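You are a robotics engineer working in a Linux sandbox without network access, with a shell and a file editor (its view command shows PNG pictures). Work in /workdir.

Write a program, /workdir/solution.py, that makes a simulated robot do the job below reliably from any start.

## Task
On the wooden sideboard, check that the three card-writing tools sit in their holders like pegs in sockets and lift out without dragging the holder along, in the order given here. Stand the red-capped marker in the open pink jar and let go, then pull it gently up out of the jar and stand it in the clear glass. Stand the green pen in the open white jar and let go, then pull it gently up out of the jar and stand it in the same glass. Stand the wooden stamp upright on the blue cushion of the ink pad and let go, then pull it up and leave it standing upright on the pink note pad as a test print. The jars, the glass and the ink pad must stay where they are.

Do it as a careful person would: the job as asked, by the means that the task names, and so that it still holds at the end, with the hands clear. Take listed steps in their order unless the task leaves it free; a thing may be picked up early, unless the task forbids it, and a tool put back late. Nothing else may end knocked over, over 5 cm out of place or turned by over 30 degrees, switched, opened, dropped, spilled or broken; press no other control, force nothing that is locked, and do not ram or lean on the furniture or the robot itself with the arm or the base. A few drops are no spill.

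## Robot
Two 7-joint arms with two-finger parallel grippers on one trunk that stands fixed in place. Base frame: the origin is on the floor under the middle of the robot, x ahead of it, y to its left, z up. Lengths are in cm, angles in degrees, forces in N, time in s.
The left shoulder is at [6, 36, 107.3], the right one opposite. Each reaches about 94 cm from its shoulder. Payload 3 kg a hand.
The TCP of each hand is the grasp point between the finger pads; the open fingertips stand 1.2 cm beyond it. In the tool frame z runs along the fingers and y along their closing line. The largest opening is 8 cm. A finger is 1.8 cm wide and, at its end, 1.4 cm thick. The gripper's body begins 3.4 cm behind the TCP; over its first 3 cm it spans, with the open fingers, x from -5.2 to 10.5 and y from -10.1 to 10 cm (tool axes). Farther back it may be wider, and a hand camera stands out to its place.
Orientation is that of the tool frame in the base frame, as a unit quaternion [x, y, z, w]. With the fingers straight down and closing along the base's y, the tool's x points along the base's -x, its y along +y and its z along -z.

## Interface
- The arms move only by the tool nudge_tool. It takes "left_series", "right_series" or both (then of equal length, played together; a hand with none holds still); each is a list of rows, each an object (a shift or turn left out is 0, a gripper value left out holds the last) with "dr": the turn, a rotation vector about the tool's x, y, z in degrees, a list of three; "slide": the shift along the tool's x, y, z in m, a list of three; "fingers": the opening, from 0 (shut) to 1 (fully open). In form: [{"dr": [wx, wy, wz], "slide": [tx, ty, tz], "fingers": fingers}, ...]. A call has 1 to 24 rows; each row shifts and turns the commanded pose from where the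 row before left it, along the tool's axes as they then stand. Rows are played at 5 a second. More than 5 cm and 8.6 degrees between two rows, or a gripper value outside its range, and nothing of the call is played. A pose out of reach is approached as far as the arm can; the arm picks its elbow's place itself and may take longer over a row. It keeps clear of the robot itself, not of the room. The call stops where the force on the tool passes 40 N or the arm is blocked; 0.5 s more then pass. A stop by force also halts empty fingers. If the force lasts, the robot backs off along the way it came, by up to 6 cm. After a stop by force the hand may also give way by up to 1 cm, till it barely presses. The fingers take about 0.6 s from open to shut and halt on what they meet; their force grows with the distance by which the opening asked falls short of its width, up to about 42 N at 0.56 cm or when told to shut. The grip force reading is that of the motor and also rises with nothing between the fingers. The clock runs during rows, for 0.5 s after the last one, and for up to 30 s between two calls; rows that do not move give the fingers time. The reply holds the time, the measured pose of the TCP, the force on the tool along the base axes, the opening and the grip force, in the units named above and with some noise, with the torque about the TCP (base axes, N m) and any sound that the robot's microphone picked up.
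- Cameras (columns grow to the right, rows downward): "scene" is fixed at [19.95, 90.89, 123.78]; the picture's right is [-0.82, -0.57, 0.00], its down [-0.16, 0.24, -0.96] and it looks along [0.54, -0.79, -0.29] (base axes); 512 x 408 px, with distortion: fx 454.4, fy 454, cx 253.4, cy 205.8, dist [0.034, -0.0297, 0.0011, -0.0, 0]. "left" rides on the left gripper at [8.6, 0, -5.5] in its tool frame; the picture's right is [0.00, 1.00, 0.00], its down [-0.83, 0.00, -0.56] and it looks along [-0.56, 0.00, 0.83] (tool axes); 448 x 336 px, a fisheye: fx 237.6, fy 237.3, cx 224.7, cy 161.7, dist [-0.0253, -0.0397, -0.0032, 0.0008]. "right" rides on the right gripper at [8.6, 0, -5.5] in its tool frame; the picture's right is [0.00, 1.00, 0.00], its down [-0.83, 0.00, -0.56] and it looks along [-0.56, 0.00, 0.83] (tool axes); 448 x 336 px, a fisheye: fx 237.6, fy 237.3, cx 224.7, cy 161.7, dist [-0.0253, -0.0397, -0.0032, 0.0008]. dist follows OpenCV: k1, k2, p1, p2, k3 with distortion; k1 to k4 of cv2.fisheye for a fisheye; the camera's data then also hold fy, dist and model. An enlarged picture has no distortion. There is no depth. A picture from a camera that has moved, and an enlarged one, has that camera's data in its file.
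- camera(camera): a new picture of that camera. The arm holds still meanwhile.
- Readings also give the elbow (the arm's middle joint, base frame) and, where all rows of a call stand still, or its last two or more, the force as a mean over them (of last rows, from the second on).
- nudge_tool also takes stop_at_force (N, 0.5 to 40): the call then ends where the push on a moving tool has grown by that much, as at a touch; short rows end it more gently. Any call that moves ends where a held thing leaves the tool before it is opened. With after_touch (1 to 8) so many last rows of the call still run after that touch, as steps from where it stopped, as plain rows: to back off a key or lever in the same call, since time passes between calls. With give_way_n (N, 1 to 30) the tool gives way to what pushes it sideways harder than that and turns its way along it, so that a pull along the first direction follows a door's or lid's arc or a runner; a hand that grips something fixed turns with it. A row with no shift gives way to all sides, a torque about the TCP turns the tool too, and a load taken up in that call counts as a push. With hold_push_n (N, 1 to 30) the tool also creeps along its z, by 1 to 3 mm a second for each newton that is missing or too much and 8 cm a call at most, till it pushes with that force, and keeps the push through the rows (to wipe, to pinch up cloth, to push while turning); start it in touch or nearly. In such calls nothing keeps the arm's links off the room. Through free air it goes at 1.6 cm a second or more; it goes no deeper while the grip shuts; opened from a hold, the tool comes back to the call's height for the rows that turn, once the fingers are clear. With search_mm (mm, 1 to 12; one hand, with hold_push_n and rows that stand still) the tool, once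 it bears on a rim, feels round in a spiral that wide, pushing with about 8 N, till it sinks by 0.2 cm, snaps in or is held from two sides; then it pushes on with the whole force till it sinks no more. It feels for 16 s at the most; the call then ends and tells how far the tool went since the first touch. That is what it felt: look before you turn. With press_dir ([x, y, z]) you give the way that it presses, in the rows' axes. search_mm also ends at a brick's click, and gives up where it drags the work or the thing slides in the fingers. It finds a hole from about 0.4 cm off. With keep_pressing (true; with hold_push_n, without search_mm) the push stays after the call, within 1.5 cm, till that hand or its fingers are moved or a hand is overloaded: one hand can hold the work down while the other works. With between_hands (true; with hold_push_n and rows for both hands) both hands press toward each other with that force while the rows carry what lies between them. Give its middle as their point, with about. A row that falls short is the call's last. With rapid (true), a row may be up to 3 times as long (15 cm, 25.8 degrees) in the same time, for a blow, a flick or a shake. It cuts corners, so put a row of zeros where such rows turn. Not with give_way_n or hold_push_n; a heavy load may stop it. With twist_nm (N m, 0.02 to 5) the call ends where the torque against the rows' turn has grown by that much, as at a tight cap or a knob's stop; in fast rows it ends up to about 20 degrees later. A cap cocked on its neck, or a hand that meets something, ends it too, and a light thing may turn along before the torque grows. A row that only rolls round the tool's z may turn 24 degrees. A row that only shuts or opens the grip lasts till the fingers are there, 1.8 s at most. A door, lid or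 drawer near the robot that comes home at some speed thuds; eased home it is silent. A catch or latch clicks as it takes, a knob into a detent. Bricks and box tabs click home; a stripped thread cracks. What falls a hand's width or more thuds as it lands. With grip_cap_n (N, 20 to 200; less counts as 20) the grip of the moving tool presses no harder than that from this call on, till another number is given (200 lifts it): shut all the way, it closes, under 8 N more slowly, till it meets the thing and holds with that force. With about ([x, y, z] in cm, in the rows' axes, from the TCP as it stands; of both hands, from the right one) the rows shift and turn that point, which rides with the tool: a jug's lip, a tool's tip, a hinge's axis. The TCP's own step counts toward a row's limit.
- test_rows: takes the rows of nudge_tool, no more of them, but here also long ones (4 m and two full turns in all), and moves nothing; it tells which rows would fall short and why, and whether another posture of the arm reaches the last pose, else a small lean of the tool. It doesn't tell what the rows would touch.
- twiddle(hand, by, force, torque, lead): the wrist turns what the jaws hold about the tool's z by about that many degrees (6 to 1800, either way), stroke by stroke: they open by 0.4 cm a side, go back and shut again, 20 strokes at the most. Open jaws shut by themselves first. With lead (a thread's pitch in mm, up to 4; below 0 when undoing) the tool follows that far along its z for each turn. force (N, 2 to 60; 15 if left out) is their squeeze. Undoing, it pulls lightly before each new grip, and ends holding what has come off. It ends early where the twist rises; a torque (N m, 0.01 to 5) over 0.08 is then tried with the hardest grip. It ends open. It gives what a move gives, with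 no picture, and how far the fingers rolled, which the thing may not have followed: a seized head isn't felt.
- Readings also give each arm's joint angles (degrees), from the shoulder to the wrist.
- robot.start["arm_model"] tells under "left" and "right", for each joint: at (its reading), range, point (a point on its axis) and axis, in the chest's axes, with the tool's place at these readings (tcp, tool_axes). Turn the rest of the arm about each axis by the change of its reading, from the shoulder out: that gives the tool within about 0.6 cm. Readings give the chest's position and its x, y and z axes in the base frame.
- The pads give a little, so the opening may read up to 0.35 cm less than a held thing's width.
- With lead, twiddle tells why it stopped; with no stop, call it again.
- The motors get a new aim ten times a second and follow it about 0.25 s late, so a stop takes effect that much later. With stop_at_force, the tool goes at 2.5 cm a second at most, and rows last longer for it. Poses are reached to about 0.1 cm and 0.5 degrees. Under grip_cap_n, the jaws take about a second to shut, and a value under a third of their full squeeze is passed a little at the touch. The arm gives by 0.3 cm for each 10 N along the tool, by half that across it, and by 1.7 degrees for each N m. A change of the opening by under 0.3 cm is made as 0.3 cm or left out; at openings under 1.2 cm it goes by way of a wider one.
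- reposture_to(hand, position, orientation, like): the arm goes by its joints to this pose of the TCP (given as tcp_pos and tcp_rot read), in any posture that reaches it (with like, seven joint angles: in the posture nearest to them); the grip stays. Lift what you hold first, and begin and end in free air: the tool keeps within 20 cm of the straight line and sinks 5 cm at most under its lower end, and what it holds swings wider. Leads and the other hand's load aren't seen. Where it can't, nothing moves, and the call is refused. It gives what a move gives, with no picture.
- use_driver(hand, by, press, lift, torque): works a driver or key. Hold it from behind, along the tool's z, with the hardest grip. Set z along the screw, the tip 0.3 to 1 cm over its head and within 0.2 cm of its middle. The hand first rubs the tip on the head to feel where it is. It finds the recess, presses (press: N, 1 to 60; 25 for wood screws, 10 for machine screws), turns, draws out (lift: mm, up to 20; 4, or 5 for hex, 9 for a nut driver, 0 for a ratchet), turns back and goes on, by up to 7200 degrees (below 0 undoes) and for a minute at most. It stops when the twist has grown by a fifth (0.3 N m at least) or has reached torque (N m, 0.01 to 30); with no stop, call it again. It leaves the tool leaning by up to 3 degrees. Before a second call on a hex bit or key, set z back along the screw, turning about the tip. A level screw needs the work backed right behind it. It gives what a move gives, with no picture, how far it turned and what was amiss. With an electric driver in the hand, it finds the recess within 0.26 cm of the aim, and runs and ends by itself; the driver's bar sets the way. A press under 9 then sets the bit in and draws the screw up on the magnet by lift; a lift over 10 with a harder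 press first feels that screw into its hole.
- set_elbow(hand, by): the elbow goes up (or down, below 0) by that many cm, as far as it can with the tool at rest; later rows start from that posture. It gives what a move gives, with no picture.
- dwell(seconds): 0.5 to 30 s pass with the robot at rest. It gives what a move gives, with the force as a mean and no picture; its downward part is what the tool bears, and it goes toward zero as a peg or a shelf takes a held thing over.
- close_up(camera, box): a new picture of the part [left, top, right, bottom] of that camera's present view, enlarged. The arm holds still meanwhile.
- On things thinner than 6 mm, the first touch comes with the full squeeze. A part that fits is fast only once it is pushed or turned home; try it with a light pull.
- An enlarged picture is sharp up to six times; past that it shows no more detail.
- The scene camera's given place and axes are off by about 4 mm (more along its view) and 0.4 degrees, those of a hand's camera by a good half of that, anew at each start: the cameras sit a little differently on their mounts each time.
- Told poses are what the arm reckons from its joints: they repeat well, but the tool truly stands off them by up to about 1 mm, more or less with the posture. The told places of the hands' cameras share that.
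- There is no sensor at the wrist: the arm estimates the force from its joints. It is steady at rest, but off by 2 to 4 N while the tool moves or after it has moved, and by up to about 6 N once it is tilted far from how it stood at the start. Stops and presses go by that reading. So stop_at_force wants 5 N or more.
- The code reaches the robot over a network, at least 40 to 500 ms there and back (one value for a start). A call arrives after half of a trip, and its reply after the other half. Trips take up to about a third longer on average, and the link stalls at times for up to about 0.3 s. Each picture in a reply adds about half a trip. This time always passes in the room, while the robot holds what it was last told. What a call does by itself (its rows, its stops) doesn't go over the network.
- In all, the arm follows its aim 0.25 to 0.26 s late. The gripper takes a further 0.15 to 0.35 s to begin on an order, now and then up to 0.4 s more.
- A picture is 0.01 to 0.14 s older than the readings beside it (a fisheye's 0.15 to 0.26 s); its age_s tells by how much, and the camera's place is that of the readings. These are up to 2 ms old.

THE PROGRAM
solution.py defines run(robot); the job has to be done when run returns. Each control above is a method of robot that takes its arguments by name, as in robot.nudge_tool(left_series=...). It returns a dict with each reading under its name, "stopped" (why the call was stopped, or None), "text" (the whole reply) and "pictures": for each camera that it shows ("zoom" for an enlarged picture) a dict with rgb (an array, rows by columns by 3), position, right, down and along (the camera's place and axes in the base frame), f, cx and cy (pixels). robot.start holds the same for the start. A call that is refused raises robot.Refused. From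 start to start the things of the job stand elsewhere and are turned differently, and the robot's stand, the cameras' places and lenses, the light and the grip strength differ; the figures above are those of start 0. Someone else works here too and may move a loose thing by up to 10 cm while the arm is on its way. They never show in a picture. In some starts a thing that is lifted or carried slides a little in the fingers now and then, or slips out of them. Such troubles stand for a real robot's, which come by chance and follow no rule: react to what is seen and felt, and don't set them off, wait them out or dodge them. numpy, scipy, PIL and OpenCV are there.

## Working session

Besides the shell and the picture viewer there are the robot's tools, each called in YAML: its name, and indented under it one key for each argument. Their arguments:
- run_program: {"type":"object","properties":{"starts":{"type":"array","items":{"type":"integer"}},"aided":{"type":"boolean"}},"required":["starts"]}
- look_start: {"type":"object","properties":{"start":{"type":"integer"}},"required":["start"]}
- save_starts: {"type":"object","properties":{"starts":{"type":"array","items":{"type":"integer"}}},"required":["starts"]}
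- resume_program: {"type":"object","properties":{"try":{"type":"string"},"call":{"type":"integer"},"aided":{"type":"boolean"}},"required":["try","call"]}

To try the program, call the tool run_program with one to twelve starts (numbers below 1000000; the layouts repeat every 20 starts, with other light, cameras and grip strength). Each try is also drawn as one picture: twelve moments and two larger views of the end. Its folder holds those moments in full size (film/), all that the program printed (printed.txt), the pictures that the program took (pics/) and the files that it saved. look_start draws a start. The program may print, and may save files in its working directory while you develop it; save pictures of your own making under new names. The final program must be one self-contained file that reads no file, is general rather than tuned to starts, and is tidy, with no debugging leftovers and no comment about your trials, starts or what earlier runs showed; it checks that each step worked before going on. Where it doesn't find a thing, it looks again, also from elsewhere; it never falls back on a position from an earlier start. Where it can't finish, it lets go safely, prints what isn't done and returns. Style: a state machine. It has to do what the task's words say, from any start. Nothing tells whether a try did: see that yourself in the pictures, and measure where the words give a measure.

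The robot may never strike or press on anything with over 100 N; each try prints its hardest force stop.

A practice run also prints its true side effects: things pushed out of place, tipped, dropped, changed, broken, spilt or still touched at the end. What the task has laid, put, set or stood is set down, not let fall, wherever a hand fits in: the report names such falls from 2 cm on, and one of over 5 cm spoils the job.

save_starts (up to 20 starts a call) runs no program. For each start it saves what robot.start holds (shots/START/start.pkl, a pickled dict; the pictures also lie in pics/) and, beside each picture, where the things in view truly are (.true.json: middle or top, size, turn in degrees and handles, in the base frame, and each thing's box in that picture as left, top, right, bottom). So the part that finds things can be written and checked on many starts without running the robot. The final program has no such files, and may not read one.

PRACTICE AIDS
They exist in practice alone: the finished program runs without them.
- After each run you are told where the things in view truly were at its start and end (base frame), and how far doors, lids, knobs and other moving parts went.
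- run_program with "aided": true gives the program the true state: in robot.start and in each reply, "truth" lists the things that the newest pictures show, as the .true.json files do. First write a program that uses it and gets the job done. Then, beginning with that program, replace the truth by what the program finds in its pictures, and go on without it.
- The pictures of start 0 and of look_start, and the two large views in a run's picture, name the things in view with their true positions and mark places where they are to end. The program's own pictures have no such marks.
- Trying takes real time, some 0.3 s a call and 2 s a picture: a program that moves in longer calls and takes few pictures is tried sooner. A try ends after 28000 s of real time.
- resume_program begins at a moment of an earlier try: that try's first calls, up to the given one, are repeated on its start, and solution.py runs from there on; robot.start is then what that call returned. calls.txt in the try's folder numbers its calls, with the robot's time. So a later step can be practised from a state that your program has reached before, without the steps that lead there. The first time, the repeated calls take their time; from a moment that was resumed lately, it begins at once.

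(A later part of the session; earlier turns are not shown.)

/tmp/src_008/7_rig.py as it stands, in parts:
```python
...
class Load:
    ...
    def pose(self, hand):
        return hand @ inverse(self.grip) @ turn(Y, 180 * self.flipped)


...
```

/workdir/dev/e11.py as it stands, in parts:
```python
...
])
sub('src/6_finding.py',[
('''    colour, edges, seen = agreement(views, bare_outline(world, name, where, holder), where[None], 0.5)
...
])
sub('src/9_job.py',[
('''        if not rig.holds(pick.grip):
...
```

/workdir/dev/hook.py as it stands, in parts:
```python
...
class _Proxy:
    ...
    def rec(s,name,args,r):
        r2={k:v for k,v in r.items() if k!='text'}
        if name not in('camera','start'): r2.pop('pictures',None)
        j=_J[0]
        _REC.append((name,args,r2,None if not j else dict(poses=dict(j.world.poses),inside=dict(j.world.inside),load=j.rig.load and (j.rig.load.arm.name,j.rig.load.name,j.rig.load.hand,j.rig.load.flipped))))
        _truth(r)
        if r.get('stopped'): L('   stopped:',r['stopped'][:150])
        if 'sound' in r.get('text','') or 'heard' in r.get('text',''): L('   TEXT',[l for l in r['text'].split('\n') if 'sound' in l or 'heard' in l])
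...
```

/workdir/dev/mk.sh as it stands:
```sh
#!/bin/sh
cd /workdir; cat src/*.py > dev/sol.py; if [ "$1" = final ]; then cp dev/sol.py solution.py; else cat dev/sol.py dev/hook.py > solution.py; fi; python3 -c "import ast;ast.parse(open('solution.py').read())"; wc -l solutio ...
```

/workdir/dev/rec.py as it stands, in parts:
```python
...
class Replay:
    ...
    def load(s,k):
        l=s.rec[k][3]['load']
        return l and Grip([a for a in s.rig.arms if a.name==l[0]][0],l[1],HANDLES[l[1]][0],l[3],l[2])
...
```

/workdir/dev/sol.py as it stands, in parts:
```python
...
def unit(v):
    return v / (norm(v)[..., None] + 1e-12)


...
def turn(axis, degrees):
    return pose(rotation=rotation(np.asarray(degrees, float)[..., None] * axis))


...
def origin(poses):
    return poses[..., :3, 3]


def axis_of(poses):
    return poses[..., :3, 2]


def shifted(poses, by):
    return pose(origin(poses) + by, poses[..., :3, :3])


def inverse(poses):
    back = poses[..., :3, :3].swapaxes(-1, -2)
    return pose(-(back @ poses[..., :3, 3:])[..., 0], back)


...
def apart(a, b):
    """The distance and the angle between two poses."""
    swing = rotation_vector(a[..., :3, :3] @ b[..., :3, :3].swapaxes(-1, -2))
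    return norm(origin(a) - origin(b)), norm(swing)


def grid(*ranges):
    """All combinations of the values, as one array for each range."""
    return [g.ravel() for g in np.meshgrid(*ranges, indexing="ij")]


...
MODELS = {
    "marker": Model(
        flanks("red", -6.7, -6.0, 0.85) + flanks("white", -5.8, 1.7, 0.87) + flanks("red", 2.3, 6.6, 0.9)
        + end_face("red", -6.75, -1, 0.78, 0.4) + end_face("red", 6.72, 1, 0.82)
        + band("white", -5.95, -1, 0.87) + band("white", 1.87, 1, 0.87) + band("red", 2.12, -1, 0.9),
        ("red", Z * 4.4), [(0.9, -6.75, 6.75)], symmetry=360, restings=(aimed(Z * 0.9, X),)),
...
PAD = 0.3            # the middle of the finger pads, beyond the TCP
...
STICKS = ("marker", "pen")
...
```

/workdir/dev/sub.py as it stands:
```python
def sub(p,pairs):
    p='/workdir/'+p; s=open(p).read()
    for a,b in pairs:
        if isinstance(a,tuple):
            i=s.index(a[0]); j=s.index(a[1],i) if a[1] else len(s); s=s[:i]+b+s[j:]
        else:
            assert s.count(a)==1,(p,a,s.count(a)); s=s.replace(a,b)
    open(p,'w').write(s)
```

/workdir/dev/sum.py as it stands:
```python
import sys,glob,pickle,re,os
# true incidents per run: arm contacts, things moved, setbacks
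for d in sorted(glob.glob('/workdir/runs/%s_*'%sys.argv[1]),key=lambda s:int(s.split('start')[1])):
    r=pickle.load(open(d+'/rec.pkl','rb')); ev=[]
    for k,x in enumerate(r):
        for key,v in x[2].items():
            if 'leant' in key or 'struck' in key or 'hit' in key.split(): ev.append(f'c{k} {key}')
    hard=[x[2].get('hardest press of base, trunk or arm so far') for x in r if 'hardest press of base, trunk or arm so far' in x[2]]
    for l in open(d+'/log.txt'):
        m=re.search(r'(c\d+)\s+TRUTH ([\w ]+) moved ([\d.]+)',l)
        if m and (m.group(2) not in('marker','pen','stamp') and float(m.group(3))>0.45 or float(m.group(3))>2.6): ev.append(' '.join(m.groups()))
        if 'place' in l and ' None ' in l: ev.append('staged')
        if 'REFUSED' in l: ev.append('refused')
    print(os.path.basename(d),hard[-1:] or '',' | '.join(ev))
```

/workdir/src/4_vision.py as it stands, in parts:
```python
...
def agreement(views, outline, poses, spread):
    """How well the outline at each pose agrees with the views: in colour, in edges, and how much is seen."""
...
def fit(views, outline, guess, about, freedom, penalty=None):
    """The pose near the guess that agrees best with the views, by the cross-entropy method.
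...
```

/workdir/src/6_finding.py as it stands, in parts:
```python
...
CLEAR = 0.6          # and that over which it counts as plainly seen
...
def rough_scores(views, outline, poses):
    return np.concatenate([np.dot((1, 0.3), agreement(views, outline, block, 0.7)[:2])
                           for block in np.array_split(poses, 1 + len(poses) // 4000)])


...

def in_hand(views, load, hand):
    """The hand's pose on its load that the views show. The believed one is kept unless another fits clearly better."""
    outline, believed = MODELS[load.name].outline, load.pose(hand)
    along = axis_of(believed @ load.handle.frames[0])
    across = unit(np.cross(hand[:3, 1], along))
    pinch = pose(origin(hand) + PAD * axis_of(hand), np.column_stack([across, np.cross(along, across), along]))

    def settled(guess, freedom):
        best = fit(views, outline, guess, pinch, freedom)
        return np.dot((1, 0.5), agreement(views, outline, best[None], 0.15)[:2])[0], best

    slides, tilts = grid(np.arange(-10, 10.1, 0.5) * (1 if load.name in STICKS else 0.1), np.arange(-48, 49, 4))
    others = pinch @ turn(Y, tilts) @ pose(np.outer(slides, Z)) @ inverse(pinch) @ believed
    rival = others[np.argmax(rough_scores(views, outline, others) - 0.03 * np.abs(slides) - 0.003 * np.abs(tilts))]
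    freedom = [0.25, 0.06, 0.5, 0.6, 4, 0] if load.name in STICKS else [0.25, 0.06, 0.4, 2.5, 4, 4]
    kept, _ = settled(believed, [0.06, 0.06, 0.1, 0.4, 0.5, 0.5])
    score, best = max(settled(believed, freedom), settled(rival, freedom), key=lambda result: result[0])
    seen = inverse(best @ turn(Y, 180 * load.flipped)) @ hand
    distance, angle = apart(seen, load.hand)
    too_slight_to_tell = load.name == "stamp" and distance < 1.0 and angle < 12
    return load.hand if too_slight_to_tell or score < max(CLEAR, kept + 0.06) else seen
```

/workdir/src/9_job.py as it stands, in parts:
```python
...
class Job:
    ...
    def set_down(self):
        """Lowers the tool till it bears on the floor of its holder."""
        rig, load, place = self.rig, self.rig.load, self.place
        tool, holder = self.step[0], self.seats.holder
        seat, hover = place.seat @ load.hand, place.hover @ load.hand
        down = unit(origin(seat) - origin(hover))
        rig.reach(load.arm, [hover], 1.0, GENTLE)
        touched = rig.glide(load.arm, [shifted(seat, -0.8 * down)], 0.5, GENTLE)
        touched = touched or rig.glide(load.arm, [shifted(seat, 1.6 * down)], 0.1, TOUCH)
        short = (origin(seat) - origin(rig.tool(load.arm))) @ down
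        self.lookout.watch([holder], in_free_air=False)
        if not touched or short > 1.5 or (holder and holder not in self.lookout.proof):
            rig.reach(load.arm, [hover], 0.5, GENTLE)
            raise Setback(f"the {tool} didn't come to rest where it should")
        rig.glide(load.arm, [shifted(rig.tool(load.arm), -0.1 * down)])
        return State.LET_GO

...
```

```bash
cd /workdir/dev; export OMP_NUM_THREADS=1
python3 - <<'E'
from sub import sub
sub('src/6_finding.py',[(("def in_hand",None),'''def in_hand(views, load, hand):
    """The hand's pose on its load: the believed one, unless the views plainly show the tool slid or swung."""
    outline, believed = MODELS[load.name].outline, load.pose(hand)
    along = axis_of(believed @ load.handle.frames[0])
    across = unit(np.cross(hand[:3, 1], along))
    pinch = pose(origin(hand) + PAD * axis_of(hand), np.column_stack([across, np.cross(along, across), along]))

    def best_of(slides, tilts, freedom):
        slides, tilts = grid(slides, tilts)
        guesses = pinch @ turn(Y, tilts) @ pose(np.outer(slides, Z)) @ inverse(pinch) @ believed
        merits = rough_scores(views, outline, guesses) - 0.03 * np.abs(slides) - 0.003 * np.abs(tilts)
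        best = fit(views, outline, guesses[merits.argmax()], pinch, freedom)
        score = np.dot((1, 0.5), agreement(views, outline, best[None], 0.15)[:2])[0]
        return score, inverse(best @ turn(Y, 180 * load.flipped)) @ hand

    stick = load.name in STICKS
    slides = 0.5 * (np.arange(-20, 21) if stick else np.arange(-6, 7))
    kept_score, _ = best_of([0], [0], [0.06, 0.06, 0.1, 0.4, 0.5, 0.5])
    slid_score, slid = best_of(slides, [0], [0.12, 0.06, 0.4, 0.4, 0.5, 0.5])
    swung_score, swung = best_of(slides, np.arange(-48, 49, 4), [0.25, 0.06, 0.5, 0.6 if stick else 2.5, 4, 4])
    if swung_score > max(CLEAR, max(kept_score, slid_score) + 0.25) and apart(swung, load.hand)[1] > 12:
        return swung
    if slid_score > max(CLEAR, kept_score + 0.12) and apart(slid, load.hand)[0] > 1.0:
        return slid
    return load.hand


''')])
sub('src/9_job.py',[("shifted(seat, 1.6 * down)","shifted(seat, 2.4 * down)")])
E
tail -c 200 ../src/6_finding.py; head -3 ../src/7_rig.py; cat ../src/4_vision.py
```

```text
re) + 0.25) and apart(swung, load.hand)[1] > 12:
        return swung
    if slid_score > max(CLEAR, kept_score + 0.12) and apart(slid, load.hand)[0] > 1.0:
        return slid
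    return load.hand


# --------------------------------------------------------------------------------- the robot


# ------------------------------------------------------------------------------------ vision

RANDOM = np.random.default_rng(0)
WOOD = np.array([0.25, -0.05, -0.2])      # the logarithms of its red, green and blue, in neutral light


class View:
    """A picture, its camera, and how strongly each pixel shows each of the COLOURS.

    Colours are judged against the wood around them, which cancels the light and the colour cast.
    """

    def __init__(self, picture, robot_balls, correction=0.0):
        self.picture = picture
        self.eye = np.array(picture["position"], float) + correction
        self.axes = np.array([picture["right"], picture["down"], picture["along"]], float)
        self.rgb = np.asarray(picture["rgb"], np.float32)
        self.rows, self.columns = self.rgb.shape[:2]
        self.logs = np.log(cv2.GaussianBlur(self.rgb, (0, 0), 0.7) + 4)
        self.clear = self.unblocked(robot_balls)
        self.maps = None

    def project(self, points):
        local = (points - self.eye) @ self.axes.T
        x, y, z = local[..., 0], local[..., 1], local[..., 2]
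        k, radius = self.picture.get("dist"), np.hypot(x, y) + 1e-9
        if self.picture.get("model") == "fisheye":
            t = np.arctan2(radius, z)
            scale = t * np.polyval([k[3], k[2], k[1], k[0], 1], t * t) / radius
            x, y, ahead = x * scale, y * scale, t < 1.03
        else:
            ahead = z > 0.6 * radius
            x, y = x / np.maximum(z, 1e-3), y / np.maximum(z, 1e-3)
            if k is not None:
                r2 = x * x + y * y
                scale = np.polyval([k[4], k[1], k[0], 1], r2)
                x, y = (x * scale + 2 * k[2] * x * y + k[3] * (r2 + 2 * x * x),
                        y * scale + 2 * k[3] * x * y + k[2] * (r2 + 2 * y * y))
        f = self.picture["f"]
        pixels = np.stack([self.picture["cx"] + f * x, self.picture["cy"] + self.picture.get("fy", f) * y], -1)
        return np.where(ahead[..., None], pixels, -1e4).astype(np.float32)

    def unblocked(self, balls):
        """1 where the balls don't hide the view."""
        mask = np.ones((self.rows, self.columns), np.float32)
        distances = norm(balls[:, :3] - self.eye)
        for pixel, radius, distance in zip(self.project(balls[:, :3]), balls[:, 3], distances):
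            if distance > radius + 4.5 and pixel[0] > -1e4:
                size = self.picture["f"] * (radius * 1.1 + 0.4) / np.sqrt(distance ** 2 - radius ** 2)
                cv2.circle(mask, (int(pixel[0]), int(pixel[1])), int(size), 0, -1)
        return mask

    def behind(self, balls):
        """This view, less what the balls hide."""
        view = copy.copy(self)
        view.clear = self.clear * self.unblocked(balls)
        return view

    @staticmethod
    def pick(image, pixels):
        flat = pixels.reshape(-1, 2)
        block = np.resize(flat, (len(flat) // 1024 + 1, 1024, 2))
        values = cv2.remap(image, block, None, cv2.INTER_LINEAR)
        return values.reshape(-1, *image.shape[2:])[:len(flat)].reshape(pixels.shape[:-1] + image.shape[2:])

    def sees(self, pixels):
        return self.pick(self.clear, pixels) > 0.99

    def shows(self, colour, pixels):
        """How strongly the pixels show the colours with these indices."""
        return self.pick(self.maps, pixels + np.multiply.outer(colour, [0, self.rows]).astype(np.float32))

    def colour_at(self, colour, points):
        """How strongly the points show the named colour, and whether they are seen."""
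        pixels = self.project(points)
        seen = self.sees(pixels)
        return self.shows(COLOURS.index(colour), pixels) * seen, seen

    @staticmethod
    def tones(logs):
        """Lightness, redness and yellowness."""
        return logs.mean(-1), logs[..., 0] - logs[..., 1], logs[..., 1] - logs[..., 2]

    def wood(self, table_spots):
        """For each pixel, the colour of the bare top around it, with its shade and sheen."""
        pixels = self.project(table_spots)
        pixels = pixels[self.sees(pixels)]
        logs = self.pick(cv2.blur(self.logs, (3, 3)), pixels)
        _, red, yellow = self.tones(logs)
        bare = (red > 0.1) & (red < 0.5) & (yellow > -0.02) & (yellow < 0.4)
        if bare.sum() < 20:
            return np.median(self.logs) + WOOD
        bare = (np.abs(red - np.median(red[bare])) < 0.16) & (np.abs(yellow - np.median(yellow[bare])) < 0.18)
        rows, columns = grid((np.arange(21) + 0.5) * self.rows / 21, (np.arange(28) + 0.5) * self.columns / 28)
        nearest = np.argsort(norm(np.stack([columns, rows], -1)[:, None] - pixels[bare]), 1)[:, :50]
        return cv2.resize(np.median(logs[bare][nearest], 1).reshape(21, 28, 3), (self.columns, self.rows))

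    def classify(self, table_spots):
        light, red, yellow = self.tones(self.logs - self.wood(table_spots))
        neutral = ramp(-red, 0.05, 0.14) * ramp(red, -0.5, -0.38) * ramp(-yellow, -0.08, 0) * ramp(yellow, -0.4, -0.28)
        golden = ramp(yellow, 0.06, 0.15) * ramp(-yellow, -0.52, -0.4)
        burnt = ramp(self.rgb[..., 0], 225, 245)
        maps = {
            "red": ramp(red, 0.12, 0.38),
            "white": np.maximum(neutral, burnt * ramp(-yellow, -0.05, 0.03)) * ramp(light, 0.05, 0.45),
            "green": ramp(-red - 0.7 * np.maximum(yellow, 0), 0.08, 0.22) * ramp(yellow, -0.04, 0.08),
            "dark": neutral * ramp(-light, -0.45, -0.15),
            "blue": ramp(-red, 0.15, 0.3) * ramp(-yellow, 0.22, 0.36),
            "pink": np.maximum(ramp(-yellow, 0.03, 0.12) * ramp(red, -0.26, -0.16), burnt) * ramp(light, 0.15, 0.45),
            "wood": golden * ramp(red, -0.17, -0.1) * ramp(light, -1.3, -0.9),
            "grey": neutral * ramp(light, -0.5, -0.1),
            "bare": ramp(-np.abs(red), -0.2, -0.1) * ramp(-np.abs(yellow), -0.25, -0.15),
            "light": 2 * light,
            "any": 0 * light,
        }
        self.maps = np.vstack([maps[colour] for colour in COLOURS]).astype(np.float32)
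        return self

    def trace(self, outline, poses):
        """The outline's points and outward normals at these poses, and how little each is foreshortened."""
        point, along, half, radius, _, frame, _ = np.split(outline, [3, 6, 9, 10, 11, 12], 1)
        eye = carry(inverse(poses), self.eye[None])
        facing = unit(eye * [1, 1, 0])
        forward = facing * np.where((frame == MIRRORED) & (eye[..., 2:] < point[:, 2:]), -1, 1)
        point, along = (np.where(frame == FIXED, v, v[:, :1] * forward + v[:, 1:2] * np.cross(Z, facing) + v * Z)
                        for v in (point, along))
        normal = np.cross(along, unit(eye - point))
        corner = half * np.sign(normal)
        underside = (corner[..., 2:] < 0) & (eye[..., 2:] < 0)      # a box's colour doesn't go on under it
        point = point + radius * unit(normal) + np.where(underside, corner * [1, -1, 1], corner)
        return carry(poses, point), unit(normal) @ poses[:, :3, :3].swapaxes(1, 2), norm(normal)

    def match(self, outline, poses, spread):
        """For each pose and outline sample: its colour contrast, its edge strength, its weight, and if it is seen."""
        depth, colour = outline[:, 10, None], outline[:, 12]
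        point, normal, weight = self.trace(outline, poses)
        spread = max(spread, 1.5 * norm(origin(poses) - self.eye).min() / self.picture["f"])
        inner, outer = self.project(point - np.minimum(spread, depth) * normal), self.project(point + spread * normal)
        contrast = np.clip(self.shows(colour, inner) - self.shows(colour, outer), -1, 1)
        step = norm(self.pick(self.logs, inner) - self.pick(self.logs, outer))
        return contrast, step / (step + 0.3), weight, self.sees(inner) & self.sees(outer)


def agreement(views, outline, poses, spread):
    """How well the outline at each pose agrees with the views: in colour, in edges, and how much is seen."""
    contrast, edges, weight, seen = map(np.array, zip(*(view.match(outline, poses, spread) for view in views)))

    def mean(values, chosen):
        weights = weight * seen * chosen
        return (values * weights).sum((0, 2)) / np.maximum(weights.sum((0, 2)), 0.45 * chosen.sum() + 1e-9)

    colours = outline[:, 12]
    return (mean(contrast, colours != COLOURS.index("any")), mean(edges, colours >= 0),
            ((weight * seen).sum(2) / weight.sum(2)).sum(0))


def fit(views, outline, guess, about, freedom, penalty=None):
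    """The pose near the guess that agrees best with the views, by the cross-entropy method.

    freedom holds the likely shifts along and turns about the axes of the frame about.
    """
    freedom = np.asarray(freedom, float)
    mean, scatter = np.zeros(6), np.eye(6)

    def moved(steps):
        steps = steps * freedom
        return about @ pose(steps[..., :3], rotation(steps[..., 3:])) @ inverse(about) @ guess

    for spread in np.maximum(0.7 * freedom[:3].max() * 0.85 ** np.arange(14), 0.1):
        steps = mean + RANDOM.standard_normal((240, 6)) @ scatter.T
        poses = moved(steps)
        colour, edges, _ = agreement(views, outline, poses, spread)
        score = colour + 0.7 * edges - 0.004 * (steps ** 2 * (freedom > 0)).sum(1)
        best = steps[np.argsort((penalty(poses) if penalty else 0) - score)[:24]]
        covariance = 0.7 * np.cov(best.T) + 0.3 * scatter @ scatter.T
        mean, scatter = best.mean(0), np.linalg.cholesky(covariance + 1e-6 * np.eye(6))
    return moved(mean)


def mount_error(view, hand, opening):
    """How far a hand's camera sits off its given place, in the tool frame, from where it shows the fingers."""
    light, error = view.logs.mean(-1), np.zeros(3)
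    for step, count, spread in ((0.1, 9, 2.0), (0.025, 5, 1.2)):
        errors = error + step * np.stack(grid(*[np.arange(-count, count + 1)] * 3), -1)
        scores = 0
        for side in (-1, 1):
            corners = carry(hand, (FINGER_EDGE + Y * opening / 2) * [1, side, 1])
            samples = np.linspace(corners[:-1], corners[1:], 8)[1:-1]
            inward = unit(np.diff(view.project(corners), axis=0))[:, ::-1] * np.float32([side, -side]) * spread
            pixels = view.project(samples - (errors @ hand[:3, :3].T)[:, None, None])
            contrast = view.pick(light, pixels + inward) - view.pick(light, pixels - inward)
            scores = scores + np.tanh(contrast).mean((1, 2))
        error = errors[scores.argmax()]
    return error if scores.max() > 0.6 else np.zeros(3)


def aim_error(view, known):
    """How far a fixed camera seems to sit off its given place, from where it shows things at known poses."""
    errors = 0.1 * np.stack(grid(*[np.arange(-18, 19)] * 2), -1) @ view.axes[:2]
    scores = sum(np.add(*agreement([view], MODELS[name].outline, shifted(where, -errors), 0.3)[:2])
                 for name, where in known.items())
    return errors[np.argmax(scores - 0.05 * norm(errors))]


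def find_sideboard(views):
    """Finds the back edge and the near end of the top, where its wood gives way to what is darker."""
    def drop(points, outward, spread):
        total, count = 0, 0
        for view in views:
            inner, outer = (view.project(points + d * outward) for d in (-spread, spread))
            seen = view.sees(inner) & view.sees(outer)
            inside, outside = view.pick(view.logs, inner), view.pick(view.logs, outer)
            _, red, yellow = view.tones(inside)
            wooden = ramp(red, 0.1, 0.18) * ramp(yellow, 0, 0.06)
            total = total + (seen * wooden * np.clip(inside[..., 0] - outside[..., 0], -0.4, 0.4)).sum(-1)
            count = count + seen.sum(-1)
        return total, count

    def best_line(bearings, distances, spread):
        bearings, distances = grid(bearings, distances)
        normal, along = compass(bearings)[:, None], compass(bearings + 90)[:, None]
        points = normal * distances[:, None, None] + along * np.arange(-120, 120, 4.0)[:, None] + Z * Sideboard.HEIGHT
        total, count = drop(points, normal, spread)
        best = np.argmax(total / (count + 30))
        return bearings[best], distances[best]

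    bearing, distance = best_line(np.arange(-70, 71, 1.5), np.arange(65, 125, 1.0), 1.2)
    bearing, distance = best_line(bearing + np.arange(-2, 2.1, 0.25), distance + np.arange(-2, 2.1, 0.25), 0.4)
    frame = turn(Z, bearing) @ pose([distance, 0, Sideboard.HEIGHT])
    ends = np.arange(0, 110, 0.5)
    lines = ends[:, None, None] * Y - np.arange(1, Sideboard.DEPTH - 1, 1.5)[:, None] * X
    total, count = drop(carry(frame, lines), frame[:3, 1], 1.0)
    return Sideboard(frame, (-Sideboard.REACH, ends[np.argmax(total / (count + 15))]))
```

```bash
cd /workdir; export OMP_NUM_THREADS=1; dev/mk.sh final; python3 dev/lint.py | grep -v 'unused def'; awk 'length>120' solution.py; dev/mk.sh
```

```text
1883 solution.py
1965 solution.py
```

run_program:
  starts: [110,111,112,113,114,115,116,117,118,119,121,123]
  aided: true

```text
start 110: the program ran to its end; ended at 440 s after 205 calls; force stops 0; side effects: none; picture: runs/020_start110/film.png
truly, at the start (base frame, cm): marker pen middle [31.5, 50.5, 82.9], turned -37.0 degrees; empty salts jar middle [38.6, 55.7, 85.4], turned -36.0 degrees; water glass middle [34.6, 92.1, 86.6], turned 83.0 degrees; pen middle [21.8, 82.2, 82.5], turned 141.0 degrees; empty lotion jar middle [42.4, 80.2, 85.4], turned 139.0 degrees; rubber stamp middle [49.3, 46.0, 85.8], turned -155.0 degrees; ink pad top [61.4, 48.2, 83.4], turned -50.0 degrees; sticky notes middle [39.7, 41.2, 82.5], turned 42.0 degrees; ink pad middle [64.2, 50.5, 82.8], turned -50.0 degrees
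truly, at the end (base frame, cm): marker pen middle [33.4, 91.8, 89.2], turned 174.0 degrees; empty salts jar middle [38.6, 55.7, 85.4], turned -36.0 degrees; water glass middle [34.6, 92.1, 86.6], turned 83.0 degrees; pen middle [33.3, 90.3, 89.3], turned -5.0 degrees; empty lotion jar middle [42.4, 80.3, 85.4], turned 139.0 degrees; rubber stamp middle [39.9, 41.1, 86.8], turned 47.0 degrees; ink pad top [61.3, 48.2, 83.4], turned -51.0 degrees; sticky notes middle [39.7, 41.2, 82.5], turned 42.0 degrees; ink pad middle [64.1, 50.5, 82.8], turned -51.0 degrees
truly, parts that move: top left sideboard drawer slides from 0 (shut) to 328 (open) mm: 0 at the start, 0 to 0 on the way, 0 at the end
The marker stands in the pink jar.
The marker lifted out, and the pink jar stayed in its place.
The marker stands in the glass.
The pen stands in the white jar.
The pen lifted out, and the white jar stayed in its place.
The pen stands in the glass.
The stamp stands on the ink pad.
The stamp lifted out, and the ink pad stayed in its place.
The stamp stands on the note pad.

start 111: the program ran to its end; ended at 441 s after 202 calls; force stops 0; side effects: none; picture: runs/020_start111/film.png
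truly, at the start (base frame, cm): marker pen middle [56.3, 35.0, 82.9], turned 109.0 degrees; empty salts jar middle [82.9, 40.7, 85.4], turned -28.0 degrees; water glass middle [92.6, 21.1, 86.6], turned 47.0 degrees; pen middle [75.5, 47.0, 82.5], turned 178.0 degrees; empty lotion jar middle [62.7, 48.0, 85.4], turned 132.0 degrees; rubber stamp middle [58.0, -9.4, 85.8], turned 42.0 degrees; ink pad top [76.1, 4.3, 83.4], turned -19.0 degrees; sticky notes middle [62.4, 16.8, 82.5], turned -40.0 degrees; ink pad middle [77.3, 7.7, 82.8], turned -19.0 degrees
truly, at the end (base frame, cm): marker pen middle [91.6, 21.7, 89.3], turned -34.0 degrees; empty salts jar middle [83.1, 40.9, 85.4], turned -27.0 degrees; water glass middle [92.6, 21.1, 86.6], turned 47.0 degrees; pen middle [93.5, 19.6, 89.2], turned -7.0 degrees; empty lotion jar middle [62.6, 48.1, 85.4], turned 133.0 degrees; rubber stamp middle [62.2, 16.7, 86.8], turned 51.0 degrees; ink pad top [76.0, 4.3, 83.4], turned -19.0 degrees; sticky notes middle [62.4, 16.8, 82.5], turned -40.0 degrees; ink pad middle [77.2, 7.7, 82.8], turned -19.0 degrees
truly, parts that move: top left sideboard drawer slides from 0 (shut) to 328 (open) mm: 0 at the start, 0 to 0 on the way, 0 at the end; middle left sideboard drawer slides from 0 (shut) to 328 (open) mm: 0 at the start, 0 to 0 on the way, 0 at the end; sideboard door turns from 0 (shut) to 108 (open) degrees: 0 at the start, 0 to 0 on the way, 0 at the end
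The marker stands in the pink jar.
The marker lifted out, and the pink jar stayed in its place.
The marker stands in the glass.
The pen stands in the white jar.
The pen lifted out, and the white jar stayed in its place.
The pen stands in the glass.
The stamp stands on the ink pad.
The stamp lifted out, and the ink pad stayed in its place.
The stamp stands on the note pad.

start 112: the program ran to its end; ended at 409 s after 193 calls; force stops 0; side effects: none; picture: runs/020_start112/film.png
truly, at the start (base frame, cm): marker pen middle [69.2, 36.6, 82.9], turned 51.0 degrees; empty salts jar middle [77.8, 18.1, 85.4], turned 75.0 degrees; water glass middle [87.0, 45.7, 86.6], turned -66.0 degrees; pen middle [59.0, 45.0, 82.5], turned 119.0 degrees; empty lotion jar middle [71.3, 50.4, 85.4], turned 164.0 degrees; rubber stamp middle [65.5, 5.1, 85.8], turned -8.0 degrees; ink pad top [83.0, 0.7, 83.4], turned 113.0 degrees; sticky notes middle [62.4, -10.8, 82.5], turned 10.0 degrees; ink pad middle [79.7, -0.7, 82.8], turned 113.0 degrees
truly, at the end (base frame, cm): marker pen middle [87.6, 46.8, 89.1], turned -116.0 degrees; empty salts jar middle [77.8, 18.1, 85.4], turned 75.0 degrees; water glass middle [87.0, 45.7, 86.6], turned -66.0 degrees; pen middle [85.7, 44.4, 89.1], turned 98.0 degrees; empty lotion jar middle [71.1, 50.3, 85.4], turned 165.0 degrees; rubber stamp middle [62.4, -10.8, 86.8], turned 8.0 degrees; ink pad top [83.1, 0.6, 83.4], turned 113.0 degrees; sticky notes middle [62.4, -10.8, 82.5], turned 10.0 degrees; ink pad middle [79.8, -0.8, 82.8], turned 113.0 degrees
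truly, parts that move: top left sideboard drawer slides from 0 (shut) to 328 (open) mm: 0 at the start, 0 to 0 on the way, 0 at the end
The marker stands in the pink jar.
The marker lifted out, and the pink jar stayed in its place.
The marker stands in the glass.
The pen stands in the white jar.
The pen lifted out, and the white jar stayed in its place.
The pen stands in the glass.
The stamp stands on the ink pad.
The stamp lifted out, and the ink pad stayed in its place.
The stamp stands on the note pad.

start 113: the program ran to its end; ended at 414 s after 202 calls; force stops 0; side effects: none; picture: runs/020_start113/film.png
truly, at the start (base frame, cm): marker pen middle [59.7, -27.1, 82.9], turned 43.0 degrees; empty salts jar middle [71.1, -41.8, 85.4], turned 127.0 degrees; water glass middle [97.4, -41.5, 86.6], turned 49.0 degrees; pen middle [75.9, -30.4, 82.5], turned 142.0 degrees; empty lotion jar middle [86.9, -30.7, 85.4], turned -76.0 degrees; rubber stamp middle [51.8, -69.0, 85.8], turned 30.0 degrees; ink pad top [66.6, -60.1, 83.4], turned 137.0 degrees; sticky notes middle [46.9, -48.6, 82.5], turned -27.0 degrees; ink pad middle [64.1, -62.7, 82.8], turned 137.0 degrees; narrow bubble mailer middle [34.3, -79.4, 82.3]
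truly, at the end (base frame, cm): marker pen middle [96.2, -41.5, 89.2], turned 178.0 degrees; empty salts jar middle [70.8, -41.7, 85.4], turned 127.0 degrees; water glass middle [97.4, -41.5, 86.6], turned 49.0 degrees; pen middle [96.5, -42.6, 89.9], turned 127.0 degrees; empty lotion jar middle [87.0, -30.8, 85.4], turned -76.0 degrees; rubber stamp middle [47.2, -48.4, 86.8], turned 63.0 degrees; ink pad top [66.8, -60.2, 83.4], turned 137.0 degrees; sticky notes middle [46.9, -48.6, 82.5], turned -27.0 degrees; ink pad middle [64.3, -62.8, 82.8], turned 137.0 degrees; cream jar middle [33.6, 77.4, 78.5], turned -30.0 degrees
truly, parts that move: top left sideboard drawer slides from 0 (shut) to 328 (open) mm: 0 at the start, 0 to 0 on the way, 0 at the end; middle left sideboard drawer slides from 0 (shut) to 328 (open) mm: 0 at the start, 0 to 0 on the way, 0 at the end
The marker stands in the pink jar.
The marker lifted out, and the pink jar stayed in its place.
The marker stands in the glass.
The pen stands in the white jar.
The pen lifted out, and the white jar stayed in its place.
The pen stands in the glass.
The stamp stands on the ink pad.
The stamp lifted out, and the ink pad stayed in its place.
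The stamp stands on the note pad.

start 114: the program ran to its end; ended at 466 s after 217 calls; force stops 0; side effects: none; picture: runs/020_start114/film.png
truly, at the start (base frame, cm): marker pen middle [55.4, 18.8, 82.9], turned 78.0 degrees; empty salts jar middle [71.3, 20.7, 85.4], turned 109.0 degrees; water glass middle [82.5, 18.4, 86.6], turned 161.0 degrees; pen middle [60.4, 46.5, 82.5], turned -78.0 degrees; empty lotion jar middle [90.7, 41.7, 85.4], turned -32.0 degrees; rubber stamp middle [66.4, 9.8, 85.8], turned 26.0 degrees; ink pad top [80.7, -8.0, 83.4], turned -19.0 degrees; sticky notes middle [63.9, -9.0, 82.5], turned 105.0 degrees; ink pad middle [81.9, -4.6, 82.8], turned -19.0 degrees; narrow bubble mailer middle [75.4, -27.0, 82.3]
truly, at the end (base frame, cm): marker pen middle [83.1, 17.4, 89.2], turned -55.0 degrees; empty salts jar middle [71.3, 20.7, 85.4], turned 109.0 degrees; water glass middle [82.5, 18.4, 86.6], turned 161.0 degrees; pen middle [83.6, 18.4, 89.9], turned 59.0 degrees; empty lotion jar middle [90.8, 41.8, 85.4], turned -32.0 degrees; rubber stamp middle [64.1, -8.8, 86.8], turned -166.0 degrees; ink pad top [80.7, -8.0, 83.4], turned -19.0 degrees; sticky notes middle [63.9, -9.0, 82.5], turned 105.0 degrees; ink pad middle [81.9, -4.6, 82.8], turned -19.0 degrees
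truly, parts that move: top left sideboard drawer slides from 0 (shut) to 328 (open) mm: 0 at the start, 0 to 0 on the way, 0 at the end
lift: the left hand ended 5.3 cm and 0 degrees short (stopped in row 8 (left hand): the held thing left the tool; the commanded pose is now the measured one)
The marker stands in the pink jar.
The marker lifted out, and the pink jar stayed in its place.
The marker stands in the glass.
The pen stands in the white jar.
The pen lifted out, and the white jar stayed in its place.
The pen stands in the glass.
The stamp stands on the ink pad.
The stamp lifted out, and the ink pad stayed in its place.
The stamp stands on the note pad.

start 115: the program ran to its end; ended at 463 s after 218 calls; force stops 0; side effects: none; picture: runs/020_start115/film.png
truly, at the start (base frame, cm): marker pen middle [56.2, 28.9, 82.9], turned 84.0 degrees; empty salts jar middle [77.9, 35.1, 85.4], turned 55.0 degrees; water glass middle [89.2, 49.6, 86.6], turned 156.0 degrees; pen middle [75.5, 51.7, 82.5], turned -49.0 degrees; empty lotion jar middle [88.5, 30.0, 85.4], turned 152.0 degrees; rubber stamp middle [55.5, -22.5, 85.8], turned 46.0 degrees; ink pad top [86.2, 15.5, 83.4], turned 163.0 degrees; sticky notes middle [57.2, 13.8, 82.5], turned -129.0 degrees; ink pad middle [85.1, 12.0, 82.8], turned 163.0 degrees; narrow bubble mailer middle [75.4, -22.0, 82.3]
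truly, at the end (base frame, cm): marker pen middle [88.5, 50.4, 89.3], turned 146.0 degrees; empty salts jar middle [77.9, 35.0, 85.4], turned 56.0 degrees; water glass middle [89.2, 49.6, 86.6], turned 156.0 degrees; pen middle [87.4, 49.2, 89.1], turned -36.0 degrees; empty lotion jar middle [88.6, 30.1, 85.4], turned 152.0 degrees; rubber stamp middle [57.1, 14.1, 86.8], turned 50.0 degrees; ink pad top [86.2, 15.5, 83.4], turned 162.0 degrees; sticky notes middle [57.2, 13.8, 82.5], turned -129.0 degrees; ink pad middle [85.1, 12.0, 82.8], turned 162.0 degrees
truly, parts that move: top left sideboard drawer slides from 0 (shut) to 328 (open) mm: 0 at the start, 0 to 0 on the way, 0 at the end; middle left sideboard drawer slides from 0 (shut) to 328 (open) mm: 0 at the start, 0 to 0 on the way, 0 at the end; top middle sideboard drawer slides from 0 (shut) to 328 (open) mm: 0 at the start, 0 to 0 on the way, 0 at the end
The marker stands in the pink jar.
The marker lifted out, and the pink jar stayed in its place.
The marker stands in the glass.
The pen stands in the white jar.
The pen lifted out, and the white jar stayed in its place.
The pen stands in the glass.
The stamp stands on the ink pad.
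The stamp lifted out, and the ink pad stayed in its place.
The stamp stands on the note pad.

start 116: the program ran to its end; ended at 434 s after 213 calls; force stops 0; side effects: none; picture: runs/020_start116/film.png
truly, at the start (base frame, cm): marker pen middle [85.6, 18.9, 82.9], turned -16.0 degrees; empty salts jar middle [76.1, 36.6, 85.4], turned 4.0 degrees; water glass middle [70.5, 25.6, 86.6], turned 26.0 degrees; pen middle [57.5, 44.9, 82.5], turned 99.0 degrees; empty lotion jar middle [71.2, 46.7, 85.4], turned -29.0 degrees; rubber stamp middle [58.6, 7.0, 85.8], turned 73.0 degrees; ink pad top [78.6, -10.8, 83.4], turned 88.0 degrees; sticky notes middle [66.8, 9.2, 82.5], turned -6.0 degrees; ink pad middle [75.0, -10.6, 82.8], turned 88.0 degrees
truly, at the end (base frame, cm): marker pen middle [70.1, 24.4, 89.2], turned 85.0 degrees; empty salts jar middle [75.9, 36.5, 85.4], turned 4.0 degrees; water glass middle [70.5, 25.6, 86.6], turned 26.0 degrees; pen middle [70.0, 27.5, 89.1], turned -23.0 degrees; empty lotion jar middle [71.1, 46.6, 85.4], turned -29.0 degrees; rubber stamp middle [66.8, 9.2, 86.8], turned -5.0 degrees; ink pad top [78.6, -10.7, 83.4], turned 88.0 degrees; sticky notes middle [66.8, 9.2, 82.5], turned -6.0 degrees; ink pad middle [75.0, -10.5, 82.8], turned 88.0 degrees
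truly, parts that move: top left sideboard drawer slides from 0 (shut) to 328 (open) mm: 0 at the start, 0 to 0 on the way, 0 at the end
The marker stands in the pink jar.
The marker lifted out, and the pink jar stayed in its place.
The marker stands in the glass.
The pen stands in the white jar.
The pen lifted out, and the white jar stayed in its place.
The pen stands in the glass.
The stamp stands on the ink pad.
The stamp lifted out, and the ink pad stayed in its place.
The stamp stands on the note pad.

start 117: the program ran to its end; ended at 446 s after 212 calls; force stops 0; side effects: none; picture: runs/020_start117/film.png
truly, at the start (base frame, cm): marker pen middle [60.6, -8.8, 82.9], turned 99.0 degrees; empty salts jar middle [69.4, 7.9, 85.4], turned 165.0 degrees; water glass middle [82.4, 15.3, 86.6], turned -132.0 degrees; pen middle [78.2, 45.3, 82.5], turned -78.0 degrees; empty lotion jar middle [89.5, 32.0, 85.4], turned 44.0 degrees; rubber stamp middle [69.5, -6.4, 85.8], turned 29.0 degrees; ink pad top [85.3, -3.0, 83.4], turned -52.0 degrees; sticky notes middle [57.6, 7.3, 82.5], turned -44.0 degrees; ink pad middle [88.2, -0.8, 82.8], turned -52.0 degrees; narrow bubble mailer middle [75.4, -27.0, 82.3]
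truly, at the end (base frame, cm): marker pen middle [82.3, 16.4, 89.2], turned 99.0 degrees; empty salts jar middle [69.3, 8.1, 85.4], turned 166.0 degrees; water glass middle [82.4, 15.3, 86.6], turned -132.0 degrees; pen middle [83.0, 15.3, 89.8], turned -9.0 degrees; empty lotion jar middle [89.6, 32.1, 85.4], turned 44.0 degrees; rubber stamp middle [57.5, 7.3, 86.8], turned -137.0 degrees; ink pad top [85.4, -3.1, 83.4], turned -52.0 degrees; sticky notes middle [57.6, 7.3, 82.5], turned -44.0 degrees; ink pad middle [88.3, -0.9, 82.8], turned -52.0 degrees
truly, parts that move: top left sideboard drawer slides from 0 (shut) to 328 (open) mm: 0 at the start, 0 to 0 on the way, 0 at the end; sideboard door turns from 0 (shut) to 108 (open) degrees: 0 at the start, 0 to 0 on the way, 0 at the end
The marker stands in the pink jar.
The marker lifted out, and the pink jar stayed in its place.
The marker stands in the glass.
The pen stands in the white jar.
The pen lifted out, and the white jar stayed in its place.
The pen stands in the glass.
The stamp stands on the ink pad.
The stamp lifted out, and the ink pad stayed in its place.
The stamp stands on the note pad.

start 118: the program ran to its end; ended at 471 s after 221 calls; force stops 0; side effects: none; picture: runs/020_start118/film.png
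truly, at the start (base frame, cm): marker pen middle [69.4, 11.0, 82.9], turned -170.0 degrees; empty salts jar middle [90.9, 24.0, 85.4], turned 108.0 degrees; water glass middle [91.2, 42.6, 86.6], turned -50.0 degrees; pen middle [71.2, 37.4, 82.5], turned -103.0 degrees; empty lotion jar middle [81.7, 16.9, 85.4], turned 78.0 degrees; rubber stamp middle [57.5, -17.5, 85.8], turned -46.0 degrees; ink pad top [81.7, -5.2, 83.4], turned -13.0 degrees; sticky notes middle [56.7, 13.3, 82.5], turned 96.0 degrees; ink pad middle [82.5, -1.7, 82.8], turned -13.0 degrees
truly, at the end (base frame, cm): marker pen middle [90.2, 41.9, 89.1], turned -152.0 degrees; empty salts jar middle [91.0, 23.9, 85.4], turned 108.0 degrees; water glass middle [91.2, 42.6, 86.6], turned -50.0 degrees; pen middle [89.8, 43.4, 89.8], turned 68.0 degrees; empty lotion jar middle [81.7, 16.9, 85.4], turned 78.0 degrees; rubber stamp middle [57.2, 13.1, 86.8], turned 8.0 degrees; ink pad top [81.7, -5.2, 83.4], turned -13.0 degrees; sticky notes middle [56.7, 13.3, 82.5], turned 96.0 degrees; ink pad middle [82.5, -1.7, 82.8], turned -13.0 degrees
truly, parts that move: top left sideboard drawer slides from 0 (shut) to 328 (open) mm: 0 at the start, 0 to 0 on the way, 0 at the end; sideboard door turns from 0 (shut) to 108 (open) degrees: 0 at the start, 0 to 0 on the way, 0 at the end; middle left sideboard drawer slides from 0 (shut) to 328 (open) mm: 0 at the start, 0 to 0 on the way, 0 at the end; top middle sideboard drawer slides from 0 (shut) to 328 (open) mm: 0 at the start, 0 to 0 on the way, 0 at the end
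The marker stands in the pink jar.
The marker lifted out, and the pink jar stayed in its place.
The marker stands in the glass.
The pen stands in the white jar.
The pen lifted out, and the white jar stayed in its place.
The pen stands in the glass.
The stamp stands on the ink pad.
The stamp lifted out, and the ink pad stayed in its place.
The stamp stands on the note pad.

start 119: the program ran to its end; ended at 421 s after 208 calls; force stops 0; side effects: none; picture: runs/020_start119/film.png
truly, at the start (base frame, cm): marker pen middle [67.8, 9.6, 82.9], turned -97.0 degrees; empty salts jar middle [80.3, 11.9, 85.4], turned -51.0 degrees; water glass middle [86.1, 30.7, 86.6], turned 139.0 degrees; pen middle [67.4, 22.5, 82.5], turned -38.0 degrees; empty lotion jar middle [66.6, 34.4, 85.4], turned 56.0 degrees; rubber stamp middle [58.5, 6.6, 85.8], turned 101.0 degrees; ink pad top [76.0, -6.0, 83.4], turned -119.0 degrees; sticky notes middle [59.7, -3.7, 82.5], turned -18.0 degrees; ink pad middle [79.2, -7.7, 82.8], turned -119.0 degrees; narrow bubble mailer middle [75.4, -27.0, 82.3]
truly, at the end (base frame, cm): marker pen middle [86.5, 29.7, 89.2], turned -67.0 degrees; empty salts jar middle [80.1, 11.7, 85.4], turned -51.0 degrees; water glass middle [86.1, 30.7, 86.6], turned 139.0 degrees; pen middle [85.2, 32.4, 89.2], turned 66.0 degrees; empty lotion jar middle [66.3, 34.3, 85.4], turned 56.0 degrees; rubber stamp middle [59.6, -3.5, 86.8], turned -108.0 degrees; ink pad top [76.0, -5.9, 83.4], turned -119.0 degrees; sticky notes middle [59.7, -3.7, 82.5], turned -18.0 degrees; ink pad middle [79.2, -7.7, 82.8], turned -119.0 degrees
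truly, parts that move: top left sideboard drawer slides from 0 (shut) to 328 (open) mm: 0 at the start, 0 to 0 on the way, 0 at the end; sideboard door turns from 0 (shut) to 108 (open) degrees: 0 at the start, 0 to 0 on the way, 0 at the end; middle left sideboard drawer slides from 0 (shut) to 328 (open) mm: 0 at the start, 0 to 0 on the way, 0 at the end; top middle sideboard drawer slides from 0 (shut) to 328 (open) mm: 0 at the start, 0 to 0 on the way, 0 at the end
The marker stands in the pink jar.
The marker lifted out, and the pink jar stayed in its place.
The marker stands in the glass.
The pen stands in the white jar.
The pen lifted out, and the white jar stayed in its place.
The pen stands in the glass.
The stamp stands on the ink pad.
The stamp lifted out, and the ink pad stayed in its place.
The stamp stands on the note pad.

start 121: the program ran to its end; ended at 385 s after 197 calls; force stops 0; side effects: none; picture: runs/020_start121/film.png
truly, at the start (base frame, cm): marker pen middle [65.8, 32.5, 82.9], turned 68.0 degrees; empty salts jar middle [74.6, 37.5, 85.4], turned -151.0 degrees; water glass middle [91.3, 23.2, 86.6], turned -132.0 degrees; pen middle [65.2, 49.5, 82.5], turned 145.0 degrees; empty lotion jar middle [86.2, 49.0, 85.4], turned 136.0 degrees; rubber stamp middle [72.3, -2.0, 85.8], turned 176.0 degrees; ink pad top [77.2, 11.4, 83.4], turned 99.0 degrees; sticky notes middle [59.0, 17.9, 82.5], turned -86.0 degrees; ink pad middle [73.6, 10.8, 82.8], turned 99.0 degrees
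truly, at the end (base frame, cm): marker pen middle [90.2, 23.6, 89.2], turned -34.0 degrees; empty salts jar middle [74.6, 37.5, 85.4], turned -150.0 degrees; water glass middle [91.3, 23.2, 86.6], turned -132.0 degrees; pen middle [93.0, 23.1, 89.1], turned -47.0 degrees; empty lotion jar middle [86.1, 49.3, 85.4], turned 137.0 degrees; rubber stamp middle [59.3, 18.1, 86.8], turned 96.0 degrees; ink pad top [77.2, 11.4, 83.4], turned 99.0 degrees; sticky notes middle [59.0, 17.9, 82.5], turned -86.0 degrees; ink pad middle [73.6, 10.8, 82.8], turned 99.0 degrees
truly, parts that move: top left sideboard drawer slides from 0 (shut) to 328 (open) mm: 0 at the start, 0 to 0 on the way, 0 at the end; middle left sideboard drawer slides from 0 (shut) to 328 (open) mm: 0 at the start, 0 to 0 on the way, 0 at the end
The marker stands in the pink jar.
The marker lifted out, and the pink jar stayed in its place.
The marker stands in the glass.
The pen stands in the white jar.
The pen lifted out, and the white jar stayed in its place.
The pen stands in the glass.
The stamp stands on the ink pad.
The stamp lifted out, and the ink pad stayed in its place.
The stamp stands on the note pad.

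start 123: the program ran to its end; ended at 513 s after 209 calls; force stops 0; side effects: none; picture: runs/020_start123/film.png
truly, at the start (base frame, cm): marker pen middle [64.3, 16.5, 82.9], turned 105.0 degrees; empty salts jar middle [76.3, 14.0, 85.4], turned 16.0 degrees; water glass middle [75.7, 29.6, 86.6], turned 51.0 degrees; pen middle [59.7, 35.9, 82.5], turned -131.0 degrees; empty lotion jar middle [79.9, 41.5, 85.4], turned 49.0 degrees; rubber stamp middle [55.8, -25.1, 85.8], turned -12.0 degrees; ink pad top [83.3, 0.0, 83.4], turned -77.0 degrees; sticky notes middle [67.0, -0.1, 82.5], turned 148.0 degrees; ink pad middle [86.8, 0.8, 82.8], turned -77.0 degrees; narrow bubble mailer middle [75.4, -22.0, 82.3]
truly, at the end (base frame, cm): marker pen middle [74.5, 29.3, 89.2], turned -152.0 degrees; empty salts jar middle [76.1, 13.9, 85.4], turned 15.0 degrees; water glass middle [75.7, 29.6, 86.6], turned 51.0 degrees; pen middle [77.4, 30.1, 88.9], turned -120.0 degrees; empty lotion jar middle [79.9, 41.5, 85.4], turned 49.0 degrees; rubber stamp middle [66.8, -0.1, 86.8], turned -119.0 degrees; ink pad top [83.3, -0.1, 83.4], turned -76.0 degrees; sticky notes middle [67.0, -0.1, 82.5], turned 148.0 degrees; ink pad middle [86.8, 0.8, 82.8], turned -76.0 degrees
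truly, parts that move: top left sideboard drawer slides from 0 (shut) to 328 (open) mm: 0 at the start, 0 to 0 on the way, 0 at the end; middle left sideboard drawer slides from 0 (shut) to 328 (open) mm: 0 at the start, 0 to 0 on the way, 0 at the end; top middle sideboard drawer slides from 0 (shut) to 328 (open) mm: 0 at the start, 0 to 0 on the way, 0 at the end
The marker stands in the pink jar.
The marker lifted out, and the pink jar stayed in its place.
The marker stands in the glass.
The pen stands in the white jar.
The pen lifted out, and the white jar stayed in its place.
The pen stands in the glass.
The stamp stands on the ink pad.
The stamp lifted out, and the ink pad stayed in its place.
The stamp stands on the note pad.
```

```bash
cd /workdir; export OMP_NUM_THREADS=1; python3 dev/sum.py 020; grep "in hand.*NEW" runs/020_*/log.txt | sed 's/runs\///; s/\/log.txt//' | tr -s ' ' | cut -c1-130; python3 - <<'E'
import pickle,glob
for d in sorted(glob.glob('/workdir/runs/020_*/rec.pkl')):
    r=pickle.load(open(d,'rb')); T={}
    for x in r:
        for t in x[2].get('truth') or []: T[t['name']]=t
    print(d.split('/')[3],[(n[:3],T[n].get('foot_top_z')) for n in ('marker pen','pen','rubber stamp')],T['rubber stamp']['tilt'])
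E
grep -h seated runs/020_*/log.txt | sed 's/.*vs seat//' | tr -d '[],' | awk '{print $3}' | sort -n | uniq -c | tr '\n' ' '
```

```text
020_start110  
020_start111  
020_start112  
020_start113  
020_start114  
020_start115  
020_start116  
020_start117  
020_start118  
020_start119  
020_start121  
020_start123  
020_start121: 230.7 c113 in hand w 0.8 s4.8 b25 err [0.2 0.4 1.1] yaw -8 | NEW s5.8 b26 err [ 0. 0.2 -0.1] yaw
020_start110 [('mar', [82.9, 95.4]), ('pen', [82.9, 95.7]), ('rub', [83.0, 90.7])] 0
020_start111 [('mar', [82.9, 95.6]), ('pen', [82.9, 95.5]), ('rub', [83.0, 90.7])] 0
020_start112 [('mar', [82.8, 95.4]), ('pen', [82.8, 95.4]), ('rub', [83.0, 90.7])] 0
020_start113 [('mar', [82.9, 95.5]), ('pen', [83.0, 96.8]), ('rub', [83.0, 90.7])] 0
020_start114 [('mar', [82.9, 95.4]), ('pen', [82.9, 96.8]), ('rub', [83.0, 90.7])] 0
020_start115 [('mar', [83.1, 95.4]), ('pen', [82.9, 95.3]), ('rub', [83.0, 90.7])] 0
020_start116 [('mar', [83.0, 95.4]), ('pen', [82.8, 95.4]), ('rub', [83.0, 90.7])] 0
020_start117 [('mar', [83.1, 95.2]), ('pen', [82.9, 96.7]), ('rub', [83.0, 90.7])] 0
020_start118 [('mar', [83.0, 95.3]), ('pen', [82.9, 96.8]), ('rub', [83.0, 90.7])] 0
020_start119 [('mar', [83.0, 95.4]), ('pen', [83.0, 95.4]), ('rub', [83.0, 90.7])] 0
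020_start121 [('mar', [83.0, 95.5]), ('pen', [83.0, 95.2]), ('rub', [83.0, 90.7])] 0
020_start123 [('mar', [83.1, 95.3]), ('pen', [82.7, 95.2]), ('rub', [83.0, 90.7])] 0
      1 -0.3       2 -0.2       1 -0.1       4 -0.       9 0.      25 0.1      11 0.2       9 0.3       2 0.4       6 0.5       2 0.7 
```

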